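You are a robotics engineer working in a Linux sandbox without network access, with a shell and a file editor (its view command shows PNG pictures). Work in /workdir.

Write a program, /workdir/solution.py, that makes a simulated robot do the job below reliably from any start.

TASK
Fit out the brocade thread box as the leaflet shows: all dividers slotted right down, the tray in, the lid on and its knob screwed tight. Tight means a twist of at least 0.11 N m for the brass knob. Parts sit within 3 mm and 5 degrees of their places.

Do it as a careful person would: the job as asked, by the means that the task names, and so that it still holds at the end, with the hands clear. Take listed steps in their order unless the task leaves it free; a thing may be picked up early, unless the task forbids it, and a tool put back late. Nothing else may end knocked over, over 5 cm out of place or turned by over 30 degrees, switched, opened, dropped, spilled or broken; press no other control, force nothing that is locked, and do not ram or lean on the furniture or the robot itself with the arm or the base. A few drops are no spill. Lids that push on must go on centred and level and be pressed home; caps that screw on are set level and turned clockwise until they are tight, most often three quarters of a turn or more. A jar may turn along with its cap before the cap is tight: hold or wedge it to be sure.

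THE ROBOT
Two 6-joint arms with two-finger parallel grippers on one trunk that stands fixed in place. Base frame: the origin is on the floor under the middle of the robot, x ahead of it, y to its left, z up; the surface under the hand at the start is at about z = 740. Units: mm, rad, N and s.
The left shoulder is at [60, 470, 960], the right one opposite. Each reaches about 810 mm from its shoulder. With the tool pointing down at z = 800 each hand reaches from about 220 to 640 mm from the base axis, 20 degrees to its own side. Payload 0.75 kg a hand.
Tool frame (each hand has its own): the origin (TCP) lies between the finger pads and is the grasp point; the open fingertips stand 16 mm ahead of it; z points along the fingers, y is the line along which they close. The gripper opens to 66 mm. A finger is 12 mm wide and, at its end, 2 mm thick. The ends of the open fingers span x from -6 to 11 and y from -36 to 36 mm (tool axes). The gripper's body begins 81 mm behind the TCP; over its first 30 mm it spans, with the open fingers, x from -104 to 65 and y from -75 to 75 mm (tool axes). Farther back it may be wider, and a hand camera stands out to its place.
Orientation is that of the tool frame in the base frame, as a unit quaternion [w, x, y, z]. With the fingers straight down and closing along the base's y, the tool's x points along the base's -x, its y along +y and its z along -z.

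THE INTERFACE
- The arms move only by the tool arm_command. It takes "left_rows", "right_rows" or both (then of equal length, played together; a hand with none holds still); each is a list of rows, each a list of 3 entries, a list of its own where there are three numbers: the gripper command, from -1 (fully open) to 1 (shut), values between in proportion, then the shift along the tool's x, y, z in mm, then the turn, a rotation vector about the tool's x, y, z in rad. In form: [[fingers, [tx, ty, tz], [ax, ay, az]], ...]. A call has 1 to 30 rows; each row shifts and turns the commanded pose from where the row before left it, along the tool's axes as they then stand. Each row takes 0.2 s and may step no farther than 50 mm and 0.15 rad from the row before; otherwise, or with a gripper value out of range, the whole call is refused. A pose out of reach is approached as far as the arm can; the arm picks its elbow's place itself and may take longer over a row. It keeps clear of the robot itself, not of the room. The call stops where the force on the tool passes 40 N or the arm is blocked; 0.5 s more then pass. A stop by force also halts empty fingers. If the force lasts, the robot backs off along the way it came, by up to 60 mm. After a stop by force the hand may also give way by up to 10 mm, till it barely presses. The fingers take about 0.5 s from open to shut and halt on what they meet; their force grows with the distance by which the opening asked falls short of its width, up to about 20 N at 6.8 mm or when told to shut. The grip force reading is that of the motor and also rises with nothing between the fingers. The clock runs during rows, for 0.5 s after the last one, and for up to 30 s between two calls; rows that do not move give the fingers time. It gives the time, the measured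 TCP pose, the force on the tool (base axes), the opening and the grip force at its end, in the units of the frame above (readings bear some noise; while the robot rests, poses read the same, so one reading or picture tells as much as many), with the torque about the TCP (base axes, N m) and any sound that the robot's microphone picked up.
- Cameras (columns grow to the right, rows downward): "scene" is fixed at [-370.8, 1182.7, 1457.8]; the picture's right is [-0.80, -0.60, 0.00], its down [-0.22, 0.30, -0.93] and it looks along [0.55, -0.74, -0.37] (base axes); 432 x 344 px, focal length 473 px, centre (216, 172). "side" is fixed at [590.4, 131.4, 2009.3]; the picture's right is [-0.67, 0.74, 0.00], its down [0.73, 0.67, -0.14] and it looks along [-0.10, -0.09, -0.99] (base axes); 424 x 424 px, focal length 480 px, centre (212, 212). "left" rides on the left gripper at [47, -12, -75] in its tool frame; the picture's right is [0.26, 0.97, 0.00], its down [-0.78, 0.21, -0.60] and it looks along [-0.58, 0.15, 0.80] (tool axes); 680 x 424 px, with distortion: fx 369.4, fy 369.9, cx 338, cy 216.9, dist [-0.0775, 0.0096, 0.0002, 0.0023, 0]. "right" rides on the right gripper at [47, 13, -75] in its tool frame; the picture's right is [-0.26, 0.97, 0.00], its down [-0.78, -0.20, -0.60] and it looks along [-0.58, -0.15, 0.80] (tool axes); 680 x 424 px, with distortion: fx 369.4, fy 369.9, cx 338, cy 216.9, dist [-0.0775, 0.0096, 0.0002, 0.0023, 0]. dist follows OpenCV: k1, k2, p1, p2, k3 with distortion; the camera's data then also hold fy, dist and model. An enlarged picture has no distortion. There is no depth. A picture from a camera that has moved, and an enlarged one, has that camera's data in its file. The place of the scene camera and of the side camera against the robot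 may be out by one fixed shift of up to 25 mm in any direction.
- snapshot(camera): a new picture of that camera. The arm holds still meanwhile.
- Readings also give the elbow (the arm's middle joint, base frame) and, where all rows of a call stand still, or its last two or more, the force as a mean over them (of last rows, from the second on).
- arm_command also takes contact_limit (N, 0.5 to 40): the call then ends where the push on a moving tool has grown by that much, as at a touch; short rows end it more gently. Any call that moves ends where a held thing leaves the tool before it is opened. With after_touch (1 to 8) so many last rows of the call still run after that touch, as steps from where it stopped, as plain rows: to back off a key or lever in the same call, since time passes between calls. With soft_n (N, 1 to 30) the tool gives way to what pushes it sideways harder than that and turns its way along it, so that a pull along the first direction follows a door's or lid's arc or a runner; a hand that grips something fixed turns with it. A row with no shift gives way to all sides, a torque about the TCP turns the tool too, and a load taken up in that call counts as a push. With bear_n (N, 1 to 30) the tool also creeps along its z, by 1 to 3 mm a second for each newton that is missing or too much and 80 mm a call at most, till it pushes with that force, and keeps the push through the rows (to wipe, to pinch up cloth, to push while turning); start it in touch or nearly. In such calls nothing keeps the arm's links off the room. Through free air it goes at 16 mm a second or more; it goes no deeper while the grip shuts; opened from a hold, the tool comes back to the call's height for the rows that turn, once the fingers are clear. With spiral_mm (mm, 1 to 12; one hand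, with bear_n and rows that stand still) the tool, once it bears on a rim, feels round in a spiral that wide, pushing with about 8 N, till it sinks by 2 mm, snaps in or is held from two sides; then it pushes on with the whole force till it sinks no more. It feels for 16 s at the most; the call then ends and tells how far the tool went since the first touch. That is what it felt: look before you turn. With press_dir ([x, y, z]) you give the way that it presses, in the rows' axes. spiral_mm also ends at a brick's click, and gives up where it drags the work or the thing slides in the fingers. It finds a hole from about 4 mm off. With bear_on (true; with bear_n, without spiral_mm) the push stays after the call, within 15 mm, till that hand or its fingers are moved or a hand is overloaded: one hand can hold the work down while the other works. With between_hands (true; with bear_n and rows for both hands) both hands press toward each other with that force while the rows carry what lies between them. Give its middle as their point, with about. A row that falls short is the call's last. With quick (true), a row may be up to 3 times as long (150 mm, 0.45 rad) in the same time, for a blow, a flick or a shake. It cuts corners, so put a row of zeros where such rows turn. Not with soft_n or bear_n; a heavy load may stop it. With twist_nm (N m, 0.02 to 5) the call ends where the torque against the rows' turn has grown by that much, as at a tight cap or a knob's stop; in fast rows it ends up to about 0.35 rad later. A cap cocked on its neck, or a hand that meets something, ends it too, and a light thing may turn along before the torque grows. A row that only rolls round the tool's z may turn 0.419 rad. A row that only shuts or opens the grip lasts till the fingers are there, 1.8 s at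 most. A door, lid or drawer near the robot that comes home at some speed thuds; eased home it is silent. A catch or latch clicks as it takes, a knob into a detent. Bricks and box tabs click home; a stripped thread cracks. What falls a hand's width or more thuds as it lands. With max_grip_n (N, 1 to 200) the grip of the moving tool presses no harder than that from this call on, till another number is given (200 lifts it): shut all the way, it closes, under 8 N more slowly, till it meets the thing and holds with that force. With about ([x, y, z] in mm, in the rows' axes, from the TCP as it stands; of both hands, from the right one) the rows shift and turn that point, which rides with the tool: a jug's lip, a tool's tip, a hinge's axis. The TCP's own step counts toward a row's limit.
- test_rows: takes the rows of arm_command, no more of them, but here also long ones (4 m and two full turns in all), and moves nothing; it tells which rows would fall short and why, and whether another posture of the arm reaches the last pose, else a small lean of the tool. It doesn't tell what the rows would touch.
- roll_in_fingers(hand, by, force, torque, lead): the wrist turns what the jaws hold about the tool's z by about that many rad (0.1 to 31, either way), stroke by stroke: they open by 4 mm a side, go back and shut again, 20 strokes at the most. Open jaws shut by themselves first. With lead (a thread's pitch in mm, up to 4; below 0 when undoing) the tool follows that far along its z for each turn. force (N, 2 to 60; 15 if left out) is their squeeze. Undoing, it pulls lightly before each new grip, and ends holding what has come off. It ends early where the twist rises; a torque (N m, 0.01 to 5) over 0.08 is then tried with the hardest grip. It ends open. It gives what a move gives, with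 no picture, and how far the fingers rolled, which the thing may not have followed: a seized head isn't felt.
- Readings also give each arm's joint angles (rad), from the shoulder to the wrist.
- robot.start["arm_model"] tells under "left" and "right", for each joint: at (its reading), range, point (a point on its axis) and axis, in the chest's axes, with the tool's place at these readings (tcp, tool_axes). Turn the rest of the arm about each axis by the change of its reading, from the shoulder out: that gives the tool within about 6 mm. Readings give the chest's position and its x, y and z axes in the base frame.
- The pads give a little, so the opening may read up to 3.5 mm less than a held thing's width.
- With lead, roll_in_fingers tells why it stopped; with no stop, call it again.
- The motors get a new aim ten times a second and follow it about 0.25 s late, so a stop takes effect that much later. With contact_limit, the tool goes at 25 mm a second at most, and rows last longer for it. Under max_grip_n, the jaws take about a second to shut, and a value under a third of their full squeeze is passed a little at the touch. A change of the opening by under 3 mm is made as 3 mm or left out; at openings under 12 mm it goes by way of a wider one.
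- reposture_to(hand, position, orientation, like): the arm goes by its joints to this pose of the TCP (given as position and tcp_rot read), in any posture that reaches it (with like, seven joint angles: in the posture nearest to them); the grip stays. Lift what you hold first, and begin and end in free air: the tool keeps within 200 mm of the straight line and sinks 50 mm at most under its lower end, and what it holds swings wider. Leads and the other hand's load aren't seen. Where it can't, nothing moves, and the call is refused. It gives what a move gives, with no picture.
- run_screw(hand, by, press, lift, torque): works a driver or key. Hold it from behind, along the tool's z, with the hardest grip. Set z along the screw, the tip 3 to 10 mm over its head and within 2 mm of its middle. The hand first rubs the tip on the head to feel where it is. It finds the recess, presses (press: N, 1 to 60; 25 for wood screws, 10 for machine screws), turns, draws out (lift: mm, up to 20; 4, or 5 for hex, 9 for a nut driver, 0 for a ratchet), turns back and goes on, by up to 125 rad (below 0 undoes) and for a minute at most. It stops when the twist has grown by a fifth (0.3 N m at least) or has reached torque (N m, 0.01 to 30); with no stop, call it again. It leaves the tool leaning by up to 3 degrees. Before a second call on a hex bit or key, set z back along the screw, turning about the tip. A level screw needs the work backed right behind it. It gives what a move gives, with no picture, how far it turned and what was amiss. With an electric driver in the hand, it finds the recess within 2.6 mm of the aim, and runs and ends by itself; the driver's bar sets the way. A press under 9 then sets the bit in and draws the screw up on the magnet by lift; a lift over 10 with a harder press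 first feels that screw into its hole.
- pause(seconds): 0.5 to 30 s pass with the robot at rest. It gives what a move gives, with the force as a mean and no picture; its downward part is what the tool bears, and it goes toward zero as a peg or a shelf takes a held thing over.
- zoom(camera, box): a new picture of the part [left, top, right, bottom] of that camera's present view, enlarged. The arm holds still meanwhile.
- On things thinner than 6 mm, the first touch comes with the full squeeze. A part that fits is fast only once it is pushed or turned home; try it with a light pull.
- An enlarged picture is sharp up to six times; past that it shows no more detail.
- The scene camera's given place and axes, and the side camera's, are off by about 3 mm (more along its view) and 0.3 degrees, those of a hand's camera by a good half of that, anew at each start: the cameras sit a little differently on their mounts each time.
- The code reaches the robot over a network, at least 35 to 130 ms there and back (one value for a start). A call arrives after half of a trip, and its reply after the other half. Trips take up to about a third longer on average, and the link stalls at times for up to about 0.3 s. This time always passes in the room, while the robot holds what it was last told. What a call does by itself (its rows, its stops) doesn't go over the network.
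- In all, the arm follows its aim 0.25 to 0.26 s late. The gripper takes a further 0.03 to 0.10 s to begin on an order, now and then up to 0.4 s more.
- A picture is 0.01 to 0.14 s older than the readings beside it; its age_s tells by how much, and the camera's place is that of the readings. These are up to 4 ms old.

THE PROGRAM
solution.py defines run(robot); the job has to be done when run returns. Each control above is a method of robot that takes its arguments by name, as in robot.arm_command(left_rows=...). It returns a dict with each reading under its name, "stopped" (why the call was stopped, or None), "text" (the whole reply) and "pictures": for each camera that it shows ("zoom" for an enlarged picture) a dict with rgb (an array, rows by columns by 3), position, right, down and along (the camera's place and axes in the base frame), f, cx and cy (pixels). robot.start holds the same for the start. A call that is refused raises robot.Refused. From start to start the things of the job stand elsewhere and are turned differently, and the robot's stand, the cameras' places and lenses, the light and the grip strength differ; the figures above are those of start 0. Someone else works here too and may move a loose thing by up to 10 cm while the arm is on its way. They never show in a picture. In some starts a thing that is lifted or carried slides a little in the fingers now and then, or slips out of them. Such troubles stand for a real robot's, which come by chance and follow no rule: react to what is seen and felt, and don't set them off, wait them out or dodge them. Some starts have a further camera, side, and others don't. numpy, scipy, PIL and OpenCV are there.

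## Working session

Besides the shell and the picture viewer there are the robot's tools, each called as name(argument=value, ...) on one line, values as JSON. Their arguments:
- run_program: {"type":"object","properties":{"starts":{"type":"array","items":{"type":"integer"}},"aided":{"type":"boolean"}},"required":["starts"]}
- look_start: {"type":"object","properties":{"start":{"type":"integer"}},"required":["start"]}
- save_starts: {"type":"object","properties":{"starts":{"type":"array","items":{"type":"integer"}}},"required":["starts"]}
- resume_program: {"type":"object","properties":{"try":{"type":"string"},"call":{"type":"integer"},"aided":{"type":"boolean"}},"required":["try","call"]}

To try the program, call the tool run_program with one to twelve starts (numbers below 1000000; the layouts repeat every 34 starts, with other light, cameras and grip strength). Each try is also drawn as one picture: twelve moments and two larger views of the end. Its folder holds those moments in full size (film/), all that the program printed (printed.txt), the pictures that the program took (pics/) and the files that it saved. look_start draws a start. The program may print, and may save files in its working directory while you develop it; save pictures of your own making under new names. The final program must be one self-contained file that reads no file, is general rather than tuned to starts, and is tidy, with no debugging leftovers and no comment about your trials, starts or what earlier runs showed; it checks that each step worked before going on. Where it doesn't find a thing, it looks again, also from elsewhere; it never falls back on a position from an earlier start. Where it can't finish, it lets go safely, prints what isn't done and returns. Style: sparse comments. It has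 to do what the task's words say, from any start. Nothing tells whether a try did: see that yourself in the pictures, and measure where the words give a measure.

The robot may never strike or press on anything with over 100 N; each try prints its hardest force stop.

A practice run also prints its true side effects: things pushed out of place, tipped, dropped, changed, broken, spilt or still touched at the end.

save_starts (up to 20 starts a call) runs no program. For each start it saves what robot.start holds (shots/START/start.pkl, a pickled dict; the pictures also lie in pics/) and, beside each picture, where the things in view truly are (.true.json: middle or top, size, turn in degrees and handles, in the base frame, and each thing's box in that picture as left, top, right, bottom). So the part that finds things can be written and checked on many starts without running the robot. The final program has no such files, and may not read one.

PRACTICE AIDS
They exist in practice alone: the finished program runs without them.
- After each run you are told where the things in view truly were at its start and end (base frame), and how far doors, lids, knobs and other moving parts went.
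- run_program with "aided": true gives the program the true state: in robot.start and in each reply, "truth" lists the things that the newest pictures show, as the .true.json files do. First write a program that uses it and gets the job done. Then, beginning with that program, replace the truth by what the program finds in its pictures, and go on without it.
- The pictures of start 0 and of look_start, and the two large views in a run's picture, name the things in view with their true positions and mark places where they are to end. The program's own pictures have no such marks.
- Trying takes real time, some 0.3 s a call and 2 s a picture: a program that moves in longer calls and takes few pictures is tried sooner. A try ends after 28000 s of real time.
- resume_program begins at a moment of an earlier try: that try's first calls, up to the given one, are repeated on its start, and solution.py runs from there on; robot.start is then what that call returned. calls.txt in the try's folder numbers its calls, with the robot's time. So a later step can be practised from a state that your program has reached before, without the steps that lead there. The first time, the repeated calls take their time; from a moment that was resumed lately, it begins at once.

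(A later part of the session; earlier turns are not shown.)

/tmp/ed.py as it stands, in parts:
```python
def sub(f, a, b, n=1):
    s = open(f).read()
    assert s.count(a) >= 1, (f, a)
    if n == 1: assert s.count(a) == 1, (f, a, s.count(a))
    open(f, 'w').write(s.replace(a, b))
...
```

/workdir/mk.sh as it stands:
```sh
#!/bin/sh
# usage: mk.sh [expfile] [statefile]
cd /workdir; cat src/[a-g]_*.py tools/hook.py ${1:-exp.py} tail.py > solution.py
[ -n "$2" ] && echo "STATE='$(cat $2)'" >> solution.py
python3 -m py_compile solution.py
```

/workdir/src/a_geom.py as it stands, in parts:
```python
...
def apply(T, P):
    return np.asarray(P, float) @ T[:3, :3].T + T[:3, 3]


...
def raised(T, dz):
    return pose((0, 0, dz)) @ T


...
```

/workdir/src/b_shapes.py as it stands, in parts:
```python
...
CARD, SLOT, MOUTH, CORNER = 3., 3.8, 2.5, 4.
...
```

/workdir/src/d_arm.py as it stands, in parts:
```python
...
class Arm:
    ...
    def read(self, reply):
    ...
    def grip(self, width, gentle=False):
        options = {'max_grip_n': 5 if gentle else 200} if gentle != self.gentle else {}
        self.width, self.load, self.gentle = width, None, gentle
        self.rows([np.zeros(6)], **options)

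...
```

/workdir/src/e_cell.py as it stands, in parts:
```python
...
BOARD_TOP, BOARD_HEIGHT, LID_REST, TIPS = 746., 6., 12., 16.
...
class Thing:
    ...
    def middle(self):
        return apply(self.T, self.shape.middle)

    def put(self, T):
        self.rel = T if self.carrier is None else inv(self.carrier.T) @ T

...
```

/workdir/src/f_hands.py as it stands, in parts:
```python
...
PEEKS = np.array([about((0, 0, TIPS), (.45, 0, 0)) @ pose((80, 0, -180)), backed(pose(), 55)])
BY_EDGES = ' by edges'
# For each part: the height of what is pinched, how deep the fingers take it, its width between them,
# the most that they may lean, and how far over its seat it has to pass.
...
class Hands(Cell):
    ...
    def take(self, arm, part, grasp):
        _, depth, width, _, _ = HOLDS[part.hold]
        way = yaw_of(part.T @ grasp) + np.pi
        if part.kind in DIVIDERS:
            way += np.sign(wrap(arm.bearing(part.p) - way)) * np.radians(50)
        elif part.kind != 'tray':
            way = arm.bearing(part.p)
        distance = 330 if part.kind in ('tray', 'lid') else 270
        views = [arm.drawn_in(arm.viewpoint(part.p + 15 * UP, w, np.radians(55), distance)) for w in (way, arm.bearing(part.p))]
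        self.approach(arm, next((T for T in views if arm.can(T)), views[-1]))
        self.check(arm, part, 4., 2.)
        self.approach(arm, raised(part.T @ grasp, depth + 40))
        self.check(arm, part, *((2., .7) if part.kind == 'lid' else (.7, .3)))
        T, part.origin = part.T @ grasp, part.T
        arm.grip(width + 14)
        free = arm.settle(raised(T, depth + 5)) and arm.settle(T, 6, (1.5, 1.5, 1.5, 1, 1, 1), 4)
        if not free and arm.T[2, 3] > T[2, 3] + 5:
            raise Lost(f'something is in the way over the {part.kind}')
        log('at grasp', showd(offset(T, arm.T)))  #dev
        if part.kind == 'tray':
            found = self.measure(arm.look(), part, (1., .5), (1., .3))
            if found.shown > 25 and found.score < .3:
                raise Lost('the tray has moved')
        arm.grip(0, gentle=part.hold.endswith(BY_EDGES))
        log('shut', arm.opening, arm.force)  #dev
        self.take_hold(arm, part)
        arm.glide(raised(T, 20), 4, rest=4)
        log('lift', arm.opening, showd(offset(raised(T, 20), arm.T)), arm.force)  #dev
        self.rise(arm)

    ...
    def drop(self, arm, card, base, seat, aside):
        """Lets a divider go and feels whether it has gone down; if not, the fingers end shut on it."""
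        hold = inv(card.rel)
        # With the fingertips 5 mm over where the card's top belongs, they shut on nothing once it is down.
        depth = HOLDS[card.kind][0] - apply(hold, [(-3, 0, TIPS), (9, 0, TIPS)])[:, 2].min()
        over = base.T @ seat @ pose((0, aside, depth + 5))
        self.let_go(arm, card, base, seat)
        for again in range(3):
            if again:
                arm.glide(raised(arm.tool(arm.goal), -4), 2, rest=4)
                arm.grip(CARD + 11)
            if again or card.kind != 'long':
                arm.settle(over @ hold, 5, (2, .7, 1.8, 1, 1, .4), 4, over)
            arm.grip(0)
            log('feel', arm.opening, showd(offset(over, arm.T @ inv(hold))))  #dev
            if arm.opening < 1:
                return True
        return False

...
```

```bash
cd /workdir && ls runs | tail -8; ls runs/062* ; grep -n -B14 -A3 "in the way over the low" runs/062*/log.txt | cut -c1-200 | head -80; cat tools/hook.py; cat tail.py; cat tools/ed.py
```

```text
055_start1002
056_start1004
057_start163
058_start163
059_start163
060_start163
061_start160
062_start160
calls.txt
film
film.png
joints.pkl
log.txt
pics
printed.txt
solution.py
state0376.b64
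state0551.b64
v076.jpg
v076.pkl
v077.jpg
v077.pkl
v078.jpg
v078.pkl
v079.jpg
v079.pkl
v080.jpg
v080.pkl
v081.jpg
v081.pkl
v082.jpg
v082.pkl
v083.jpg
v083.pkl
v084.jpg
v084.pkl
v085.jpg
v085.pkl
v086.jpg
v086.pkl
v087.jpg
v087.pkl
v088.jpg
v088.pkl
v089.jpg
v089.pkl
v090.jpg
v090.pkl
v091.jpg
v091.pkl
v092.jpg
v092.pkl
v093.jpg
v093.pkl
v094.jpg
v094.pkl
v095.jpg
v095.pkl
v096.jpg
v096.pkl
v097.jpg
v097.pkl
v098.jpg
v098.pkl
v099.jpg
v099.pkl
v100.jpg
v100.pkl
v101.jpg
v101.pkl
v102.jpg
v102.pkl
v103.jpg
v103.pkl
v104.jpg
v104.pkl
v105.jpg
v105.pkl
v106.jpg
v106.pkl
v107.jpg
v107.pkl
v108.jpg
v108.pkl
v109.jpg
v109.pkl
v110.jpg
v110.pkl
v111.jpg
v111.pkl
v112.jpg
v112.pkl
v113.jpg
v113.pkl
v114.jpg
v114.pkl
v115.jpg
v115.pkl
v116.jpg
v116.pkl
v117.jpg
v117.pkl
v118.jpg
v118.pkl
v119.jpg
v119.pkl
v120.jpg
v120.pkl
v121.jpg
v121.pkl
293-1155.1 c581   fit v095 low 0.30/37/116 [400.  331.8 744.1] yaw 96.4 tilt 6.3 step [-0.3  0.1  0.1] [-0.   0.2 -0.1] true [409.0, 330.0] 746.0 -84.0 90
294-1155.1 c581   fit v096 low 0.47/59/108 [400.4 329.6 743.8] yaw 96.4 tilt 6.4 step [-2.6 -0.1 -0.2] [ 0.   0.1 -0.1] true [409.0, 330.0] 746.0 -84.0 90
295-1155.1 c581   fit v095 low 0.51/135/220 [400.9 330.7 735.9] yaw 96.3 tilt 55.7 step [-1.6 -2.4 -2.8] [16.1 -0.1 -0.4] true [409.0, 330.0] 746.0 -84.0 90
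296-1155.1 c581   fit v095 low 0.65/93/114 [401.1 330.6 735.2] yaw 96.3 tilt 55.8 step [-0.1 -0.7 -0.3] [ 0.1  0.  -0.1] true [409.0, 330.0] 746.0 -84.0 90
297-1155.1 c581   fit v096 low 0.49/63/106 [402.4 330.5 739.5] yaw 96.2 tilt 55.2 step [-0.4  2.1  3.2] [-0.5 -0.  -0.2] true [409.0, 330.0] 746.0 -84.0 90
298-1155.1 c581   fit v095 low 0.72/190/218 [397.6 330.5 746.9] yaw 96.4 tilt 91.4 step [-1.4  2.5  1. ] [21.8 -0.2 -0.2] true [409.0, 330.0] 746.0 -84.0 90
299-1155.1 c581   fit v095 low 0.77/101/112 [398.  330.6 745.2] yaw 96.4 tilt 91.5 step [ 0.1 -1.7  0.5] [ 0.1 -0.1  0.1] true [409.0, 330.0] 746.0 -84.0 90
300-1155.1 c581   fit v096 low 0.81/98/106 [398.1 330.2 746.3] yaw 96.4 tilt 91.1 step [-0.4 -0.6  0.5] [-0.2  0.   0. ] true [409.0, 330.0] 746.0 -84.0 90
301-1155.1 c581 ===== low left cost 8.1 lean 6
302-1155.1 c581 lying [0. 0. 0.] 4.014700065522201 [ -3. -11.  11.]
303-1161.3 c584   fit v097 low 0.62/86/114 [420.  332.3 743.6] yaw 96.1 tilt 89.3 step [-0.6  1.6 -0. ] [-0.6  0.3  0.7] true [409.0, 330.0] 746.0 -84.0 90
304-1166.4 c587   fit v098 low 0.66/57/76 [419.6 332.2 743.5] yaw 96.3 tilt 89.2 step [-0.   0.1  0.4] [ 0.1 -0.2  0.1] true [409.0, 330.0] 746.0 -84.0 90
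305-1170.8 c589    settle 0 [ 0.8 -1.1  0. ] [-0.2  0.1  0.1] [-0.1 -0.5 -0.7]
306-1173.5 c590    settle 1 [-0.1 -0.6  1. ] [-0.2 -0.1  0.1] [-0.9  1.8  1. ]
307:1176.9 c591 LOST something is in the way over the low
308-1185.7 c597   fit v099 low 0.72/100/114 [419.  332.9 746.9] yaw 96.8 tilt 105.4 step [ 0.7 -3.3  0.5] [-16.2  -0.5  -0.5] true [409.0, 330.0] 746.0 -84.0 90
309-1185.7 c597   fit v099 low 0.71/99/114 [419.  332.9 746.9] yaw 96.9 tilt 105.4 step [ 0. -0. -0.] [-0.  -0.1 -0. ] true [409.0, 330.0] 746.0 -84.0 90
310-1185.7 c597   fit v099 low 0.42/62/112 [250.  -49.  749.8] yaw 97.8 tilt 4.8 step [ 0.7 -2.2 -0.8] [-4.8 -0.  -2.2] true [362.0, 83.0] 796.0 -10.0 0
--
385-1199.5 c603   fit v100 low 0.37/93/224 [399.6 331.7 744.7] yaw 96.2 tilt 5.9 step [0.2 7.5 5.7] [-3.9  0.2 -0.4] true [409.0, 330.0] 746.0 -84.0 90
386-1199.5 c603   fit v100 low 0.30/38/116 [399.6 331.8 744.6] yaw 96.3 tilt 5.9 step [ 0.  -0.  -0.1] [-0.   0.1  0. ] true [409.0, 330.0] 746.0 -84.0 90
387-1199.5 c603   fit v101 low 0.47/57/108 [400.1 329.6 744.4] yaw 96.2 tilt 5.9 step [-2.2 -0.3 -0.3] [ 0.   0.  -0.1] true [409.0, 330.0] 746.0 -84.0 90
388-1199.5 c603   fit v100 low 0.50/135/220 [400.5 330.7 736.6] yaw 96.2 tilt 55.3 step [-1.  -1.9 -3. ] [15.5 -0.1 -0.4] true [409.0, 330.0] 746.0 -84.0 90
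389-1199.5 c603   fit v100 low 0.64/90/114 [400.8 330.6 735.5] yaw 96.2 tilt 55.5 step [-0.1 -1.  -0.4] [ 0.1  0.  -0. ] true [409.0, 330.0] 746.0 -84.0 90
390-1199.5 c603   fit v101 low 0.49/64/106 [402.3 330.7 739.7] yaw 96.2 tilt 54.9 step [-0.1  1.6  3.3] [-0.5  0.1 -0.1] true [409.0, 330.0] 746.0 -84.0 90
391-1199.5 c603   fit v100 low 0.72/188/218 [397.1 330.6 747.7] yaw 96.4 tilt 91.6 step [-0.6  2.9  0.5] [21.8 -0.2 -0.1] true [409.0, 330.0] 746.0 -84.0 90
392-1199.5 c603   fit v100 low 0.77/99/112 [397.6 330.6 745.7] yaw 96.3 tilt 91.8 step [-0.  -2.   0.6] [ 0.1 -0.1  0.3] true [409.0, 330.0] 746.0 -84.0 90
393-1199.5 c603   fit v101 low 0.80/98/106 [398.1 330.3 746.6] yaw 96.5 tilt 91.3 step [-0.4 -1.1  1. ] [-0.3  0.1  0.1] true [409.0, 330.0] 746.0 -84.0 90
394-1199.5 c603 ===== low left cost 8.1 lean 6
395-1199.5 c603 lying [0. 0. 0.] 3.8477900335490482 [ -3. -11.  11.]
396-1205.9 c606   fit v102 low 0.62/86/114 [420.4 332.1 743.7] yaw 96.1 tilt 89.3 step [-0.9  1.8 -0.7] [-0.9  0.4  0.8] true [409.0, 330.0] 746.0 -84.0 90
397-1211.0 c609   fit v103 low 0.67/64/79 [419.7 332.2 743.5] yaw 96.2 tilt 89.2 step [0.1 0.2 0.7] [ 0.1 -0.1  0. ] true [409.0, 330.0] 746.0 -84.0 90
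398-1215.4 c611    settle 0 [ 0.1 -0.4  1. ] [-0.1 -0.2 -0. ] [0.1 0.1 0.1]
399:1218.8 c612 LOST something is in the way over the low
400-1227.6 c618   fit v104 low 0.69/97/114 [419.6 333.7 747. ] yaw 96.8 tilt 106.2 step [ 1.5 -3.5 -0. ] [-17.   -0.6  -0.5] true [410.0, 330.0] 746.0 -84.0 90
401-1227.6 c618   fit v104 low 0.69/97/114 [419.6 333.7 747. ] yaw 96.8 tilt 106.2 step [ 0. -0. -0.] [-0. -0. -0.] true [410.0, 330.0] 746.0 -84.0 90
402-1227.6 c618   fit v104 low 0.43/66/111 [252.3 -58.6 746.7] yaw 97.6 tilt 4.4 step [ 3.7  1.1 -3.8] [-4.4 -0.1 -2.4] true [362.0, 83.0] 796.0 -10.0 0
--
477-1241.8 c624   fit v105 low 0.36/93/224 [400.2 332.  744.3] yaw 96.2 tilt 6.0 step [-0.3  7.3  5.3] [-3.7  0.3 -0.5] true [410.0, 330.0] 746.0 -84.0 90
478-1241.8 c624   fit v105 low 0.30/39/116 [400.2 331.9 744.3] yaw 96.2 tilt 6.0 step [-0.1  0.   0. ] [-0.   0.1 -0. ] true [410.0, 330.0] 746.0 -84.0 90
479-1241.8 c624   fit v106 low 0.47/58/108 [400.8 329.7 744. ] yaw 96.2 tilt 6.0 step [-2.4 -0.3 -0.3] [ 0.   0.1 -0.1] true [410.0, 330.0] 746.0 -84.0 90
480-1241.8 c624   fit v105 low 0.51/140/220 [400.  330.7 737.8] yaw 95.8 tilt 61.4 step [-1.6 -0.4 -2.8] [21.7 -0.1 -1.3] true [410.0, 330.0] 746.0 -84.0 90
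481-1241.8 c624   fit v105 low 0.63/93/114 [400.2 330.6 737.2] yaw 95.8 tilt 61.5 step [-0.  -0.5 -0.1] [ 0.1  0.  -0.1] true [410.0, 330.0] 746.0 -84.0 90
482-1241.8 c624   fit v106 low 0.47/63/106 [402.9 330.9 741.8] yaw 95.7 tilt 60.9 step [-0.1  2.2  4.4] [-0.5 -0.1 -0.1] true [410.0, 330.0] 746.0 -84.0 90
483-1241.8 c624   fit v105 low 0.72/187/218 [397.8 330.6 747.3] yaw 96.2 tilt 91.5 step [-1.4  2.4  0.5] [21.8 -0.4 -0.4] true [410.0, 330.0] 746.0 -84.0 90
484-1241.8 c624   fit v105 low 0.78/103/112 [398.3 330.7 745.3] yaw 96.1 tilt 91.6 step [ 0.  -2.   0.6] [ 0.1 -0.1  0.2] true [410.0, 330.0] 746.0 -84.0 90
485-1241.8 c624   fit v106 low 0.80/98/106 [398.6 330.3 746.3] yaw 96.3 tilt 91.2 step [-0.4 -0.9  0.8] [-0.3  0.1  0.1] true [410.0, 330.0] 746.0 -84.0 90
486-1241.8 c624 ===== low left cost 8.1 lean 6
487-1241.8 c624 lying [0. 0. 0.] 4.017786249065347 [ -3. -11.  11.]
488-1248.2 c627   fit v107 low 0.62/86/114 [420.4 332.5 743.7] yaw 96.1 tilt 89.3 step [-0.5  1.6 -0.1] [-0.7  0.1  0.5] true [410.0, 330.0] 746.0 -84.0 90
489-1253.3 c630   fit v108 low 0.66/61/78 [419.7 332.1 743.5] yaw 96.2 tilt 89.2 step [-0.3  0.2  0.8] [ 0.1 -0.1  0. ] true [410.0, 330.0] 746.0 -84.0 90
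490-1257.7 c632    settle 0 [-0.7  0.3  0.1] [-0.   0.1 -0.1] [ 0.  -0.3  0. ]
491:1261.2 c633 LOST something is in the way over the low
492-1269.9 c639   fit v109 low 0.72/101/114 [419.6 333.  747. ] yaw 96.8 tilt 106.0 step [ 0.8 -3.5  0.1] [-16.8  -0.5  -0.6] true [410.0, 330.0] 746.0 -84.0 90
493-1269.9 c639   fit v109 low 0.72/101/114 [419.6 333.  747. ] yaw 96.8 tilt 106.0 step [ 0. -0. -0.] [-0. -0. -0.] true [410.0, 330.0] 746.0 -84.0 90
494-1269.9 c639   fit v109 low 0.42/61/112 [249.7 -48.2 748.9] yaw 97.5 tilt 4.5 step [ 1.5 -2.  -1.7] [-4.5 -0.2 -2.5] true [362.0, 83.0] 796.0 -10.0 0
--
569-1284.4 c645   fit v110 low 0.37/92/224 [400.7 332.1 742.7] yaw 96.5 tilt 6.8 step [0.4 6.6 3.9] [-2.9  0.2 -0.2] true [410.0, 330.0] 746.0 -84.0 90
570-1284.4 c645   fit v110 low 0.29/36/116 [400.6 331.8 743.2] yaw 96.3 tilt 6.6 step [-0.3  0.2  0.4] [-0.1  0.2 -0.2] true [410.0, 330.0] 746.0 -84.0 90
571-1284.4 c645   fit v111 low 0.48/58/108 [401.1 330.  742.5] yaw 96.4 tilt 6.8 step [-2.2 -0.2 -0.2] [ 0.1  0.  -0. ] true [410.0, 330.0] 746.0 -84.0 90
572-1284.4 c645   fit v110 low 0.55/154/220 [400.2 331.  741.7] yaw 96.3 tilt 52.0 step [-0.6  2.   0.4] [12.4  0.1 -0.5] true [410.0, 330.0] 746.0 -84.0 90
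573-1284.4 c645   fit v110 low 0.63/91/114 [400.3 331.1 740.9] yaw 96.3 tilt 52.2 step [ 0.  -0.8 -0.4] [ 0.1  0.  -0.1] true [410.0, 330.0] 746.0 -84.0 90
574-1284.4 c645   fit v111 low 0.42/37/80 [401.  330.6 740.7] yaw 96.3 tilt 52.1 step [-0.5 -1.3  0. ] [0. 0. 0.] true [410.0, 330.0] 746.0 -84.0 90
575-1284.4 c645   fit v110 low 0.76/199/218 [398.4 330.6 745.6] yaw 96.2 tilt 91.1 step [-0.8  0.7  0.4] [21.4 -0.3 -0.5] true [410.0, 330.0] 746.0 -84.0 90
576-1284.4 c645   fit v110 low 0.78/103/112 [398.6 330.7 744.6] yaw 96.2 tilt 91.2 step [ 0.1 -1.   0.3] [ 0.1 -0.  -0. ] true [410.0, 330.0] 746.0 -84.0 90
577-1284.4 c645   fit v111 low 0.81/98/106 [398.3 330.4 745.7] yaw 96.2 tilt 91.0 step [-0.2  0.1 -0.1] [-0.1 -0.  -0. ] true [410.0, 330.0] 746.0 -84.0 90
578-1284.4 c645 ===== low left cost 8.1 lean 6
579-1284.4 c645 lying [0. 0. 0.] 4.243461348004442 [ -3. -11.  11.]
580-1290.5 c648   fit v112 low 0.62/86/114 [420.8 332.3 743.4] yaw 96.1 tilt 89.4 step [-0.7  1.3 -0.4] [-0.5  0.2  0.5] true [410.0, 330.0] 746.0 -84.0 90
581-1295.5 c651   fit v113 low 0.66/61/78 [420.  332.1 743.5] yaw 96.2 tilt 89.3 step [-0.1 -0.   0.8] [ 0.1 -0.1  0.1] true [410.0, 330.0] 746.0 -84.0 90
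582-1300.0 c653    settle 0 [-0.3  0.9 -0.5] [0.  0.2 0.1] [-2.5  1.5 -0.7]
583:1303.4 c654 LOST something is in the way over the low
584-1312.2 c660   fit v114 low 0.71/100/114 [419.7 333.  746.7] yaw 96.7 tilt 105.8 step [ 0.9 -3.2  0.2] [-16.5  -0.4  -0.6] true [410.0, 330.0] 746.0 -84.0 90
585-1312.2 c660   fit v114 low 0.71/99/114 [419.7 333.  746.7] yaw 96.7 tilt 105.9 step [ 0.  0. -0.] [-0. -0. -0.] true [410.0, 330.0] 746.0 -84.0 90
586-1312.2 c660   fit v114 low 0.41/59/112 [249.4 -48.6 749.3] yaw 97.8 tilt 4.3 step [ 1.1 -1.6 -1.2] [-4.3 -0.1 -2.2] true [362.0, 83.0] 796.0 -10.0 0
--
661-1326.6 c666   fit v115 low 0.37/93/224 [400.8 331.9 742.6] yaw 96.3 tilt 6.7 step [0.1 6.3 3.7] [-2.9  0.3 -0.3] true [410.0, 330.0] 746.0 -84.0 90
662-1326.6 c666   fit v115 low 0.30/37/116 [400.8 331.7 742.9] yaw 96.2 tilt 6.6 step [-0.2  0.1  0.3] [-0.1  0.2 -0.1] true [410.0, 330.0] 746.0 -84.0 90
663-1326.6 c666   fit v116 low 0.48/58/108 [401.2 329.8 742.4] yaw 96.2 tilt 6.8 step [-2.2 -0.1 -0.2] [ 0.1  0.  -0.1] true [410.0, 330.0] 746.0 -84.0 90
664-1326.6 c666   fit v115 low 0.55/153/220 [400.3 330.8 741.5] yaw 96.2 tilt 52.5 step [-0.9  1.6  0.3] [12.9  0.1 -0.7] true [410.0, 330.0] 746.0 -84.0 90


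# ======== development hooks (never in the final program)
import pickle as _pk, time as _time, traceback as _tb
np.set_printoptions(precision=2, suppress=True, linewidth=200)
_LOG = open('log.txt', 'w'); _N = [0]; _TRUTH = {}; _T = [0.]
_KIND = {'low divider': 'low', 'cross divider': 'cross', 'long divider': 'long', 'lift-out tray': 'tray',
         'brocade thread box': 'box', 'brocade lid': 'lid', 'brass knob': 'knob'}
def log(*a):
    print('%6.1f c%d' % (_T[0], _TRUTH.get('calls', 0)), *a, file=_LOG, flush=True)
class Spy:
    def __init__(s, robot):
        s._r = robot; s.start = robot.start; s.Refused = robot.Refused; _TRUTH['now'] = robot.start.get('truth')
    def __getattr__(s, n):
        f = getattr(s._r, n)
        def call(**k):
            r = f(**k); _TRUTH['calls'] = _TRUTH.get('calls', 0) + 1; _TRUTH['reply'] = r
            _T[0] = r.get('t', _T[0])
            if r.get('truth'): _TRUTH['now'] = r['truth']
            if r.get('pictures'): _TRUTH['pic'] = next(iter(r['pictures'].values()))
            if r.get('stopped'): log('STOPPED', n, r['stopped'])
            extra = [l for l in r['text'].split('\n') if not l.startswith(('t:', 'left', 'right', 'chest', 'arm_command stops so far', 'stops so far', 'stopped in')) and l.strip()]
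            if extra and n not in ('snapshot', 'zoom'): log('TEXT', n, ' | '.join(extra)[:400])
            return r
        return call
def true_things():
    return [(_KIND[t['name']], turned([*t['centre'][:2], t['foot_top_z'][0]], np.radians(t['yaw'])), t) for t in _TRUTH['now'] or () if t['name'] in _KIND]
def show(T): return '%s yaw %.1f tilt %.1f' % (np.round(T[:3, 3], 1), np.degrees(yaw_of(T)), tilt_of(T))
def showd(d): return '%s %s' % (np.round(d[:3], 1), np.round(np.degrees(d[3:]), 1))
_view = Arm.view
def _v(self, reply):
    v = _view(self, reply); _N[0] += 1; v.n = _N[0]; v.canvas = v.rgb[:, :, ::-1].astype(np.uint8).copy()
    pic = dict(_TRUTH['pic']); pic['rgb'] = cv2.imencode('.png', np.asarray(pic['rgb']))[1]
    _pk.dump(dict(pic=pic, T=v.T, q=v.q, hand=self.name, opening=self.opening, truth=reply.get('truth')), open('v%03d.pkl' % v.n, 'wb'))
    cv2.imwrite('v%03d.jpg' % v.n, v.canvas)
    return v
Arm.view = _v
_fit = fit
def fit(views, shape, T0, cov, others=(), tries=2):
    f = _fit(views, shape, T0, cov, others, tries); v = views[0]
    if hasattr(v, 'n'):
        kind = ([k for k in SHAPES if SHAPES[k] is shape] + ['?'])[0]
        tt = [(np.linalg.norm(T[:3, 3] - f.T[:3, 3]), t) for k, T, t in true_things() if k == kind]
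        t = min(tt, key=lambda x: x[0])[1] if tt else None
        log('  fit v%03d %s %.2f/%d/%d' % (v.n, kind, f.score, f.count, f.shown), show(f.T), 'step', showd(offset(T0, f.T)),
            'true %s %s %s %s' % (t['centre'][:2], t['foot_top_z'][0], t['yaw'], t['tilt']) if t else '')
        for p in Edges(v, shape, f.T, others).uv:
            cv2.circle(v.canvas, tuple(np.rint(p * 16).astype(int)), 12, (0, 255, 255) if f.score > .5 else (0, 0, 255), -1, cv2.LINE_AA, 4)
        cv2.imwrite('v%03d.jpg' % v.n, v.canvas)
    return f
_cal = calibrate
def calibrate(arms, sightings, places):
    m = _cal(arms, sightings, places)
    if len(sightings) > 9:
        log('calib', [show(B) for B in places], m.round(1))
        for a in arms: log('  ', a.name, np.degrees(a.errors[:10]), a.errors[10:13], np.degrees(a.errors[13:]))
    return m
_rows = Arm.rows; _JL = []
def _r(self, rows, **o):
    r = _rows(self, rows, **o)
    _JL.append((self.name, self.solve(self.aim, self.q), self.q, self.chain(self.q)[1], r[self.name + '_force'], r[self.name + '_ft_torque'], r['stopped'], len(rows)))
    _pk.dump(_JL, open('joints.pkl', 'wb'))
    return r
Arm.rows = _r

def checkpoint(c, name=''):
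    import base64, zlib
    objs = c.arms + c.things + ([c.rest] if c.rest else [])
    def enc(v):
        if isinstance(v, (Thing, Arm)): return ('ref', [i for i, o in enumerate(objs) if o is v][0])
        if isinstance(v, list): return [enc(x) for x in v]
        if isinstance(v, tuple): return ('tuple', [enc(x) for x in v])
        if isinstance(v, View): return ('view', {k: x for k, x in v.__dict__.items() if k in ('h', 'w', 'f', 'c', 'dist', 'T')})
        return v
    dump = [{k: enc(v) for k, v in o.__dict__.items() if k not in ('robot', 'shape')} for o in objs + [c]]
    n = _TRUTH.get('calls', 0)
    open('state%04d.b64' % n, 'w').write(base64.b64encode(zlib.compress(_pk.dumps((dump, n, _N[0])))).decode())
    log('CHECKPOINT', n, name)
    if name in ('lid', 'knob', 'end'): leans(c, name)
def restore(robot, text):
    import base64, zlib
    dump, n, v = _pk.loads(zlib.decompress(base64.b64decode(text)))
    _TRUTH['calls'] = n; _N[0] = v
    objs = [Arm.__new__(Arm), Arm.__new__(Arm)] + [Thing(d['kind']) for d in dump[2:-1]] + [Job(robot) if 0 else Job.__new__(Job)]
    def dec(v):
        if isinstance(v, list): return [dec(x) for x in v]
        if isinstance(v, tuple) and len(v) == 2 and isinstance(v[0], str):
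            if v[0] == 'ref': return objs[v[1]]
            if v[0] == 'tuple': return tuple(dec(v[1]))
            w = View.__new__(View); w.__dict__.update(v[1]); return w
        return v
    for o, d in zip(objs, dump): o.__dict__.update({k: dec(v) for k, v in d.items()})
    for o in objs[:2] + objs[-1:]: o.robot = robot
    return objs[-1]
def tell(c, arm, s):
    t = None
    if _TRUTH.get('now'):
        arm.look()
        t = {k: x for k, T, x in true_things()}
        t = (np.array(t['knob']['centre']) - t['lid']['centre'], t['knob']['tilt'], t['lid']['centre'], t['lid']['tilt']) if 'knob' in t and 'lid' in t else None
    log('KNOB', s, np.round(c.knob.p - apply(c.lid.T, LID[2] * UP), 1), 't%.1f' % tilt_of(c.knob.T), arm.force, arm.opening, 'true', t)

def leans(c, s):
    if _TRUTH.get('now'):
        t = c.robot.snapshot(camera='scene').get('truth') or []
        log('LEANS', s, *[[a['tilt'] for a in sorted(t, key=lambda a: a['centre'][1]) if a['name'].startswith(k)] for k in ('low', 'cross', 'long', 'lift', 'brocade lid')])
def tilt_of(T): return np.degrees(np.arccos(np.clip(T[2, 2], -1, 1)))
def truly(c, part, s):
    if _TRUTH.get('now'):
        t = [a for cam in ('scene', 'left') for a in c.robot.snapshot(camera=cam).get('truth') or [] if a['name'].startswith(part.kind)]
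        if t:
            a = min(t, key=lambda a: np.linalg.norm(a['centre'] - part.middle))
            log('TRULY', s, part.kind, 'est-true', np.round(part.middle - a['centre'], 1), 'tilt %.0f/%s' % (tilt_of(part.T), a['tilt']), 'z', a['centre'][2])
def run(robot):
    try: main(Spy(robot))
    except Exception as e:
        log(_tb.format_exc()); print('EXC',repr(e))
def sub(f, a, b, n=1):
    s = open(f).read()
    assert s.count(a) >= 1, (f, a)
    if n == 1: assert s.count(a) == 1, (f, a, s.count(a))
    open(f, 'w').write(s.replace(a, b))
def cut(f, a, b, new):
    s = open(f).read(); i = s.index(a); j = s.index(b, i + 1) if b else len(s)
    open(f, 'w').write(s[:i] + new + s[j:])
A, B, C, D, E, F, G = ['/workdir/src/' + n for n in ('a_geom.py', 'b_shapes.py', 'c_vision.py', 'd_arm.py', 'e_cell.py', 'f_hands.py', 'g_job.py')]
```

```bash
cd /workdir && cat src/a_geom.py src/b_shapes.py
```

```text
"""Fits out the brocade thread box: dividers, tray, lid and knob, in the leaflet's order."""
from copy import copy
from functools import cache
from itertools import islice, product

import cv2
import numpy as np
from scipy.optimize import least_squares, linear_sum_assignment
from scipy.spatial.transform import Rotation

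UP = np.array([0., 0., 1.])
HANDS = ('left', 'right')


# ---------------------------------------------------------------- geometry

def unit(v):
    v = np.asarray(v, float)
    return v / np.maximum(np.linalg.norm(v, axis=-1, keepdims=True), 1e-9)


def wrap(angle, period=2 * np.pi):
    return (angle + period / 2) % period - period / 2


def rot(v):
    return cv2.Rodrigues(np.asarray(v, float))[0]


def rotvec(R):
    return Rotation.from_matrix(R).as_rotvec()


def square(axes):
    """The rotation whose columns are nearest to these three axes."""
    u, _, v = np.linalg.svd(np.array(axes, float).T)
    return u @ v


def pose(p=(0, 0, 0), R=None):
    T = np.eye(4)
    T[:3, 3] = p
    if R is not None:
        T[:3, :3] = R
    return T


def shifted(T, shifts):
    poses = np.tile(T, (len(shifts), 1, 1))
    poses[:, :3, 3] += shifts
    return poses


def about(point, turn):
    return pose(point, rot(turn)) @ pose(-np.asarray(point, float))


def turned(p, yaw):
    return pose(p, rot([0, 0, yaw]))


def inv(T):
    return pose(-T[:3, :3].T @ T[:3, 3], T[:3, :3].T)


def apply(T, P):
    return np.asarray(P, float) @ T[:3, :3].T + T[:3, 3]


def yaw_of(T):
    return np.arctan2(T[1, 0], T[0, 0])


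def nudge(T, d):
    """T shifted by d[:3] and turned by d[3:], both in its own axes."""
    return T @ pose(d[:3], rot(d[3:]))


def offset(A, B):
    """The d for which nudge(A, d) is B."""
    D = inv(A) @ B
    return np.r_[D[:3, 3], rotvec(D[:3, :3])]


def raised(T, dz):
    return pose((0, 0, dz)) @ T


def backed(T, distance):
    return T @ pose((0, 0, -distance))


def between(A, B, s):
    R = A[:3, :3]
    return pose(A[:3, 3] + s * (B[:3, 3] - A[:3, 3]), R @ rot(s * rotvec(R.T @ B[:3, :3])))


def pointing(yaw, lean=0., tip=0.):
    """Tool axes for fingers that point down and lean toward yaw; tip leans them along their closing line."""
    return rot([0, 0, yaw]) @ np.diag([-1., 1., -1.]) @ rot([0, -lean, 0]) @ rot([tip, 0, 0])


def spread(mm, deg):
    """Covariance of a pose from its standard deviations."""
    return np.diag(np.r_[np.ones(3) * mm, np.radians(np.ones(3) * deg)] ** 2)


def carried(cov, M):
    """The covariance of T @ M, given that of T."""
    A = np.zeros((6, 6))
    A[:3, :3] = A[3:, 3:] = M[:3, :3].T
    A[:3, 3:] = M[:3, :3].T @ np.cross(np.eye(3), M[:3, 3]).T
    return A @ cov @ A.T


# ---------------------------------------------------------------- the parts

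BOX = np.array([200., 140., 78.])
WALL, FLOOR, LEDGE, LINER = 5., 4., 44., 5.
TRAY = np.array([188., 128., 26.])
TRAY_WALL, TRAY_FLOOR, SPINE_TOP = 3., 3., 25.
CARD, SLOT, MOUTH, CORNER = 3., 3.8, 2.5, 4.
LID, PLUG, STUD = np.array([206., 146., 10.]), 6., 10.
KNOB, NECK = (26., 18.), 6.
RAIL, RAILS_AT, RACK_SLOTS = (12., 320., 12.), (-38., 38.), np.arange(-140., 141., 40.)
LONG_AT, CROSS_AT = (-21.5, 21.5), (-47., 0., 47.)
BRIGHT = unit([1, 1, 1])
HUES = {'long': unit([1, -.7, -.3]), 'cross': unit([-1, .6, .4]), 'low': unit([.7, .3, -1]), 'tray': unit([-1, 0, 1]),
        'knob': unit([.8, .2, -1])}


class Shape:
    """Edges of a part as points, each with the two faces that meet there, and the blocks that hide them."""

    def __init__(self, hue=None, creases=.5, dark=False):
        self.hue, self.creases, self.dark, self.rows, self.blocks = hue, creases, dark, [], []

    def edge(self, a, b, n1, n2, convex=True, key=None, step=4., weight=1., tinted=True):
        a, b, n1, n2 = (np.array(v, float) for v in (a, b, n1, n2))
        t = unit(b - a)
        into = unit(np.cross(n1, t))
        into *= np.sign(into @ n2) * (-1 if convex else 1)
        n = max(1, int(np.linalg.norm(b - a) / step + .47))
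        key = np.zeros(3) if key is None else key
        hue = self.hue if tinted and self.hue is not None else np.zeros(3)
        for s in (np.arange(n) + .5) / n:
            self.rows.append(np.r_[a + s * (b - a), t, n1, n2, into, key, hue, weight])

    def ring(self, hx, hy, z, n1, outward, **more):
        for sx, sy in ((1, 0), (-1, 0), (0, 1), (0, -1)):
            c, d = np.array([sx * hx, sy * hy, z]), np.array([abs(sy) * hx, abs(sx) * hy, 0])
            self.edge(c - d, c + d, n1, (sx * outward, sy * outward, 0), **more)

    def posts(self, hx, hy, z0, z1, convex=True, **more):
        s = 1 if convex else -1
        for sx in (-1, 1):
            for sy in (-1, 1):
                self.edge((sx * hx, sy * hy, z0), (sx * hx, sy * hy, z1), (s * sx, 0, 0), (0, s * sy, 0), convex, **more)

    def drum(self, r, z0, z1, weight=1., sides=24):
        ring = [rot([0, 0, 2 * np.pi * i / sides])[:, 0] for i in range(sides)]
        for a, b, c in zip(ring, ring[1:] + ring[:1], ring[2:] + ring[:2]):
            self.edge(r * a + z1 * UP, r * b + z1 * UP, UP, unit(a + b), weight=weight)
            self.edge(r * a + z0 * UP, r * b + z0 * UP, -UP, unit(a + b), weight=weight / 2)
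            self.edge(r * b + z0 * UP, r * b + z1 * UP, unit(a + b), unit(b + c), step=2., weight=weight)
        self.block((-.7 * r, -.7 * r, z0), (.7 * r, .7 * r, z1))

    def block(self, lo, hi):
        self.blocks.append(np.sort([lo, hi], axis=0))

    def shell(self, size, wall, floor):
        hx, hy, h = size[0] / 2, size[1] / 2, size[2]
        self.block((-hx, -hy, 0), (hx, hy, floor))
        for s in (-1, 1):
            self.block((s * hx, -hy, 0), (s * (hx - wall), hy, h))
            self.block((-hx, s * hy, 0), (hx, s * (hy - wall), h))

    def card(self, length, z0, z1, slots, depth, corner):
        """An upright card along x; slots are cut from above if depth > 0, else from below."""
        h = length / 2

        def side(z, d):
            line = [(-h + corner, z)]
            for x in slots if d else ():
                m = np.sign(d) * MOUTH
                line += [(x - SLOT / 2 - MOUTH, z), (x - SLOT / 2, z - m), (x - SLOT / 2, z - d),
                         (x + SLOT / 2, z - d), (x + SLOT / 2, z - m), (x + SLOT / 2 + MOUTH, z)]
            return line + [(h - corner, z)]
        loop = (side(z0, min(depth, 0)) + [(h, z0 + corner), (h, z1 - corner)]
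                + side(z1, max(depth, 0))[::-1] + [(-h, z1 - corner), (-h, z0 + corner)])
        for (xa, za), (xb, zb) in zip(loop, loop[1:] + loop[:1]):
            if np.hypot(xb - xa, zb - za) < 4.5:
                continue
            n = unit([zb - za, 0, xa - xb])
            for s in (-1, 1):
                y = s * CARD / 2
                self.edge((xa, y, za), (xb, y, zb), n, (0, s, 0), key=BRIGHT if n[2] > .9 else None,
                          step=4. if abs(n[2]) > .9 else 2.5)
        self.block((-h, -CARD / 2, z0), (h, CARD / 2, z1))

    def done(self):
        r = np.array(self.rows)
        self.points, self.tangents, self.n1, self.n2, self.into, self.keys, self.hues = np.split(r[:, :21], 7, axis=1)
        self.weights = r[:, 21]
        self.blocks = np.array(self.blocks, float)
        lo, hi = self.points.min(0), self.points.max(0)
        self.corners = np.array([(x, y, z) for x in (lo[0], hi[0]) for y in (lo[1], hi[1]) for z in (lo[2], hi[2])])
        self.middle = (lo + hi) / 2
        return self


def box_shape():
    s = Shape()
    hx, hy, h = BOX[0] / 2, BOX[1] / 2, BOX[2]
    ix, iy = hx - WALL, hy - WALL
    s.ring(hx, hy, h, UP, 1, key=BRIGHT, step=5.)
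    s.ring(ix, iy, h, UP, -1, key=BRIGHT, step=5.)
    s.ring(hx, hy, 0, -UP, 1, step=10., weight=.5)
    s.posts(hx, hy, 0, h, step=8.)
    s.shell(BOX, WALL, FLOOR)
    for e in (-1, 1):
        x = e * (ix - LINER)
        cuts = (-iy - SLOT / 2,) + LONG_AT + (iy + SLOT / 2,)
        for a, b in zip(cuts, cuts[1:]):
            s.edge((x, a + 5, LEDGE), (x, b - 5, LEDGE), UP, (-e, 0, 0), key=BRIGHT, step=6.)
            s.edge((e * ix, a + 5, LEDGE), (e * ix, b - 5, LEDGE), UP, (-e, 0, 0), False, key=BRIGHT, step=6.)
            s.block((x, a + SLOT / 2, 0), (e * ix, b - SLOT / 2, LEDGE))
        for y in LONG_AT:
            for d in (-1, 1):
                s.edge((x, y + d * SLOT / 2, FLOOR + 6), (x, y + d * SLOT / 2, LEDGE - 4), (-e, 0, 0), (0, -d, 0), step=5.)
    return s.done()


def tray_shape():
    s = Shape(HUES['tray'])
    hx, hy, h = TRAY[0] / 2, TRAY[1] / 2, TRAY[2]
    s.ring(hx, hy, h, UP, 1, key=BRIGHT, step=5.)
    s.ring(hx - TRAY_WALL, hy - TRAY_WALL, h, UP, -1, key=BRIGHT, step=5.)
    s.ring(hx - TRAY_WALL, hy - TRAY_WALL, TRAY_FLOOR, UP, -1, convex=False, key=BRIGHT, step=8., weight=.7)
    s.ring(hx, hy, 0, -UP, 1, step=8., weight=.7, tinted=False)
    s.posts(hx, hy, 0, h, tinted=False)
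    s.shell(TRAY, TRAY_WALL, TRAY_FLOOR)
    s.card(TRAY[0] - 2 * TRAY_WALL, TRAY_FLOOR, SPINE_TOP, CROSS_AT, 11., CORNER)
    return s.done()


def lid_shape():
    s = Shape(-BRIGHT, creases=0., dark=True)
    hx, hy = LID[:2] / 2 - .2
    s.ring(hx, hy, LID[2], UP, 1, step=5.)
    s.ring(hx, hy, PLUG, -UP, 1, step=5., weight=.3)
    s.block((-hx, -hy, PLUG), (hx, hy, LID[2]))
    return s.done()


def knob_shape():
    s = Shape(HUES['knob'], creases=0.)
    s.drum(KNOB[0] / 2 + .3, NECK, KNOB[1] - 1.7)
    return s.done()


def rack_shape():
    s = Shape(-BRIGHT)
    ends = np.r_[-RAIL[1] / 2, np.repeat(RACK_SLOTS, 2) + np.tile([-2, 2], len(RACK_SLOTS)), RAIL[1] / 2]
    w, h = RAIL[0] / 2, RAIL[2]
    for x, (a, b) in product(RAILS_AT, ends.reshape(-1, 2)):
        for e, y in ((-1, a), (1, b)):
            s.edge((x + e * w, a, h), (x + e * w, b, h), UP, (e, 0, 0), key=BRIGHT, step=7.)
            s.edge((x + e * w, a, 0), (x + e * w, b, 0), -UP, (e, 0, 0), step=12., weight=.4)
            if abs(y) == RAIL[1] / 2:
                s.edge((x - w, y, h), (x + w, y, h), UP, (0, e, 0), key=BRIGHT, step=2.)
        s.block((x - w, a, 0), (x + w, b, h))
    return s.done()


def fingers_shape():
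    """The outline of the open fingertips as their own hand's camera sees it, in the tool's frame."""
    s = Shape(-BRIGHT)
    for e in (-1, 1):
        s.edge((8, 33 * e, 15.85), (0, 33 * e, 15.9), (0, -e, 0), UP, step=.7)
        s.edge((8.65, 35 * e, 14), (15.45, 50 * e, -20), (1, 0, .3), (-.5, e, .5), step=2.4)
    s.block((-6, -36, 0), (-5, -35, 1))
    return s.done()


def divider_shape(kind):
    s = Shape(HUES[kind])
    length, height, slots, depth = DIVIDERS[kind]
    s.card(length, 0., height, slots, depth, CORNER)
    return s.done()


DIVIDERS = {'long': (189., 40., CROSS_AT, 20.), 'cross': (129., 40., LONG_AT, -20.), 'low': (121., 22., (0.,), -11.)}
SHAPES = {'fingers': fingers_shape(), 'box': box_shape(), 'tray': tray_shape(), 'lid': lid_shape(), 'knob': knob_shape(),
          'rack': rack_shape(), **{kind: divider_shape(kind) for kind in DIVIDERS}}

# The solid parts of a hand that holds something thin, in the tool's frame.
GRIPPER = np.array([[(-9, -9, -8), (11, 9, 17)], [(-16, -22, -40), (20, 22, -8)], [(-22, -35, -60), (24, 35, -40)],
                    [(-28, -45, -81), (30, 45, -60)], [(-104, -75, -220), (65, 75, -81)]], float)
```

```bash
cd /workdir && python3 - <<'EOF'
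import sys; sys.path.insert(0,'tools')
from ed import *
sub(F, """        T, part.origin = part.T @ grasp, part.T
        arm.grip(width + 14)
""", """        T, part.origin = part.T @ grasp, part.T
        by_edges = part.hold.endswith(BY_EDGES)
        if by_edges:
            ground = self.ground(part, part.middle[None])[0]
            part.put(raised(part.T, max(ground + CARD / 2 - part.middle[2], 0)))
            T = raised(T, max(ground - 1.5 - apply(T, FINGERTIP)[:, 2].min(), 0))
        arm.grip(width + 14)
""")
sub(F, "arm.grip(0, gentle=part.hold.endswith(BY_EDGES))", "arm.grip(0, gentle=by_edges)")
sub(F, "apply(hold, [(-3, 0, TIPS), (9, 0, TIPS)])[:, 2].min()", "apply(hold, FINGERTIP)[:, 2].min()")
sub(F, "BY_EDGES = ' by edges'\n", "FINGERTIP = np.array([(-3, 0, TIPS), (9, 0, TIPS)])\nBY_EDGES = ' by edges'\n")
EOF
grep -n CHECKPOINT runs/049_start163/log.txt; ls runs/049_start163/*.b64; grep -n "DROP\|lying" runs/06[012]*/log.txt | cut -c1-150
```

```text
202: 174.6 c90 CHECKPOINT 90 looked
231: 274.9 c142 CHECKPOINT 142 long
265: 363.2 c183 CHECKPOINT 183 long
294: 425.8 c215 CHECKPOINT 215 cross
331: 511.6 c255 CHECKPOINT 255 cross
366: 588.8 c292 CHECKPOINT 292 cross
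401: 666.5 c329 CHECKPOINT 329 tray
442: 756.6 c371 CHECKPOINT 371 low
472: 830.8 c408 CHECKPOINT 408 low
500: 893.8 c441 CHECKPOINT 441 low
532: 967.5 c478 CHECKPOINT 478 lid
560:1060.8 c520 CHECKPOINT 520 knob
646:1411.2 c688 CHECKPOINT 688 end
runs/049_start163/state0090.b64
runs/049_start163/state0142.b64
runs/049_start163/state0183.b64
runs/049_start163/state0215.b64
runs/049_start163/state0255.b64
runs/049_start163/state0292.b64
runs/049_start163/state0329.b64
runs/049_start163/state0371.b64
runs/049_start163/state0408.b64
runs/049_start163/state0441.b64
runs/049_start163/state0478.b64
runs/049_start163/state0520.b64
runs/049_start163/state0688.b64
runs/060_start163/log.txt:12: 433.8 c225 DROP 84
runs/060_start163/log.txt:54: 460.6 c240 lying [0. 0. 0.] 11.851321327767682 [-86.5  11.   20. ]
runs/060_start163/log.txt:128: 685.3 c349 DROP 45
runs/060_start163/log.txt:170: 713.9 c365 lying [0. 0. 0.] 6.830154457926853 [-0.74 11.26 20.  ]
runs/060_start163/log.txt:242: 929.8 c470 DROP 66
runs/060_start163/log.txt:284: 959.4 c485 lying [0. 0. 0.] 3.8707297252909387 [-3. 11. 20.]
runs/060_start163/log.txt:348:1155.2 c582 DROP 80
runs/060_start163/log.txt:551:1284.7 c632 lying [ 0. 14.  0.] 13.172011934180489 [ 55.03 -11.21  20.  ]
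runs/060_start163/log.txt:593:1325.3 c648 lying [0. 7. 0.] 13.245143897196291 [55.03 11.21 20.  ]
runs/060_start163/log.txt:637:1371.4 c666 lying [0. 0. 0.] 15.31720489908618 [ 57.27 -10.84  20.  ]
runs/061_start160/log.txt:11: 348.2 c179 DROP 92
runs/061_start160/log.txt:138: 477.6 c243 DROP 81
runs/061_start160/log.txt:227: 509.8 c258 lying [0. 0. 0.] 14.445275558575744 [ 82.76 -11.26  20.  ]
runs/061_start160/log.txt:296: 723.2 c360 DROP 62
runs/061_start160/log.txt:427: 864.9 c429 DROP 76
runs/061_start160/log.txt:516: 895.2 c444 lying [0. 0. 0.] 8.986775047861727 [50.5 11.  20. ]
runs/061_start160/log.txt:580:1090.6 c540 DROP 62
runs/061_start160/log.txt:750:1316.9 c651 DROP 86
runs/061_start160/log.txt:1049:1496.2 c740 DROP 77
runs/061_start160/log.txt:1348:1675.3 c829 DROP 96
runs/062_start160/log.txt:12: 792.1 c394 DROP 82
runs/062_start160/log.txt:101: 819.6 c409 lying [0. 0. 0.] 3.8783076275770356 [-3. 11. 11.]
runs/062_start160/log.txt:213:1126.5 c566 DROP 75
runs/062_start160/log.txt:302:1155.1 c581 lying [0. 0. 0.] 4.014700065522201 [ -3. -11.  11.]
runs/062_start160/log.txt:395:1199.5 c603 lying [0. 0. 0.] 3.8477900335490482 [ -3. -11.  11.]
runs/062_start160/log.txt:487:1241.8 c624 lying [0. 0. 0.] 4.017786249065347 [ -3. -11.  11.]
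runs/062_start160/log.txt:579:1284.4 c645 lying [0. 0. 0.] 4.243461348004442 [ -3. -11.  11.]
runs/062_start160/log.txt:671:1326.6 c666 lying [0. 0. 0.] 4.418085447229012 [ -3. -11.  11.]
```

```bash
cd /workdir && cat tools/env.py | head -40; python3 - <<'EOF'
import pickle, zlib, base64, numpy as np
np.set_printoptions(precision=0, suppress=True)
d,n,v = pickle.loads(zlib.decompress(base64.b64decode(open('runs/049_start163/state0371.b64').read())))
def T(o):
    c=o['carrier']
    return o['rel'] if c is None else T(d[c[1]])@o['rel']
for o in d[2:-1]:
    t=T(o); print(o['kind'], t[:3,3], np.degrees(np.arctan2(t[1,0],t[0,0])).round(), o['done'])
EOF
```

```text
import os, glob
os.makedirs('/tmp/envrun', exist_ok=True); os.chdir('/tmp/envrun')
exec(''.join(open(f).read() for f in sorted(glob.glob('/workdir/src/[a-g]_*.py'))) + open('/workdir/tools/hook.py').read())
def states(run, name):
    ns = [int(l.split()[-2]) for l in open(f'/workdir/runs/{run}/log.txt') if 'CHECKPOINT' in l and l.split()[-1] == name]
    return [restore(None, open(f'/workdir/runs/{run}/state{n:04d}.b64').read()) for n in ns]
def load_view(run, n, c=None):
    d = _pk.load(open(f'/workdir/runs/{run}/v{n:03d}.pkl', 'rb')); pic = dict(d['pic']); pic['rgb'] = cv2.imdecode(pic['rgb'], 1)
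    v = View(pic); v.T, v.q = d['T'], d['q']; v.hide_fingers(d['hand'], d['opening']); v.truth = d['truth']; v.other = pose((0, 0, 3000))
    return v
box [340.  18. 745.] 78.0 False
rack [461. 249. 745.] -91.0 False
long [361.  14. 749.] 78.0 True
cross [350.  64. 749.] 168.0 True
low [521. 248. 745.] 89.0 False
long [319.  23. 749.] 78.0 True
cross [340.  18. 749.] 168.0 True
low [401. 250. 745.] 89.0 False
cross [330. -28. 748.] 168.0 True
low [321. 251. 745.] 89.0 False
tray [340.  18. 789.] 78.0 True
lid [ 544. -271.  757.] 87.0 False
knob [ 298. -132.  745.] 0.0 False
lid [ 544. -271.  757.] 87.0 False
```

```bash
cd /workdir && sed -i 's/^SEED, UPTO.*/SEED, UPTO, ASIDE, TIP = 7, 9, {6: (-20, -110), 7: (0, 110), 8: (0, 190)}, .3/' exp_rec.py && ./mk.sh exp_rec.py runs/049_start163/state0371.b64 && echo ok
```

```text
ok
```

resume_program(try="049_start163", call=371, aided=true)

```text
start 163: the program ran to its end; ended at 1621 s after 418 calls; force stops 0; side effects: none; picture: runs/063_start163/film.png
truly, at the start (base frame, mm): low divider middle [315.0, 250.0, 757.0], turned -90.0 degrees; cross divider middle [355.0, 250.0, 766.0], turned -90.0 degrees; low divider middle [395.0, 250.0, 757.0], turned -90.0 degrees; cross divider middle [435.0, 250.0, 766.0], turned -90.0 degrees; long divider middle [475.0, 250.0, 766.0], turned -90.0 degrees; low divider middle [515.0, 250.0, 757.0], turned -90.0 degrees; cross divider middle [555.0, 250.0, 766.0], turned -90.0 degrees; long divider middle [595.0, 250.0, 766.0], turned -90.0 degrees; lift-out tray middle [365.0, -270.0, 759.0], turned -87.0 degrees; brocade lid middle [545.0, -270.0, 768.0], turned -92.0 degrees; brass knob middle [297.0, -133.0, 755.0], turned 143.0 degrees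; brocade thread box middle [475.0, -10.0, 785.0], turned -90.0 degrees; cartonnage board middle [455.0, -10.0, 749.0], turned -90.0 degrees
truly, at the end (base frame, mm): low divider middle [331.0, -28.0, 804.0], turned -11.0 degrees; cross divider middle [329.0, -28.0, 770.0], turned -12.0 degrees; low divider middle [340.0, 18.0, 804.0], turned -12.0 degrees; cross divider middle [339.0, 18.0, 770.0], turned -12.0 degrees; long divider middle [318.0, 22.0, 770.0], turned -101.0 degrees; low divider middle [349.0, 64.0, 804.0], turned -9.0 degrees; cross divider middle [348.0, 63.0, 770.0], turned -12.0 degrees; long divider middle [360.0, 13.0, 770.0], turned -101.0 degrees; lift-out tray middle [340.0, 18.0, 803.0], turned -101.0 degrees; brocade lid middle [546.0, -271.0, 768.0], turned -92.0 degrees; brass knob middle [299.0, -132.0, 755.0], turned 142.0 degrees; brocade thread box middle [339.0, 18.0, 785.0], turned -101.0 degrees; cartonnage board middle [458.0, -10.0, 749.0], turned -90.0 degrees
Looking for the low again: let go on purpose.
Looking for the low again: let go on purpose.
Looking for the low again: let go on purpose.
```

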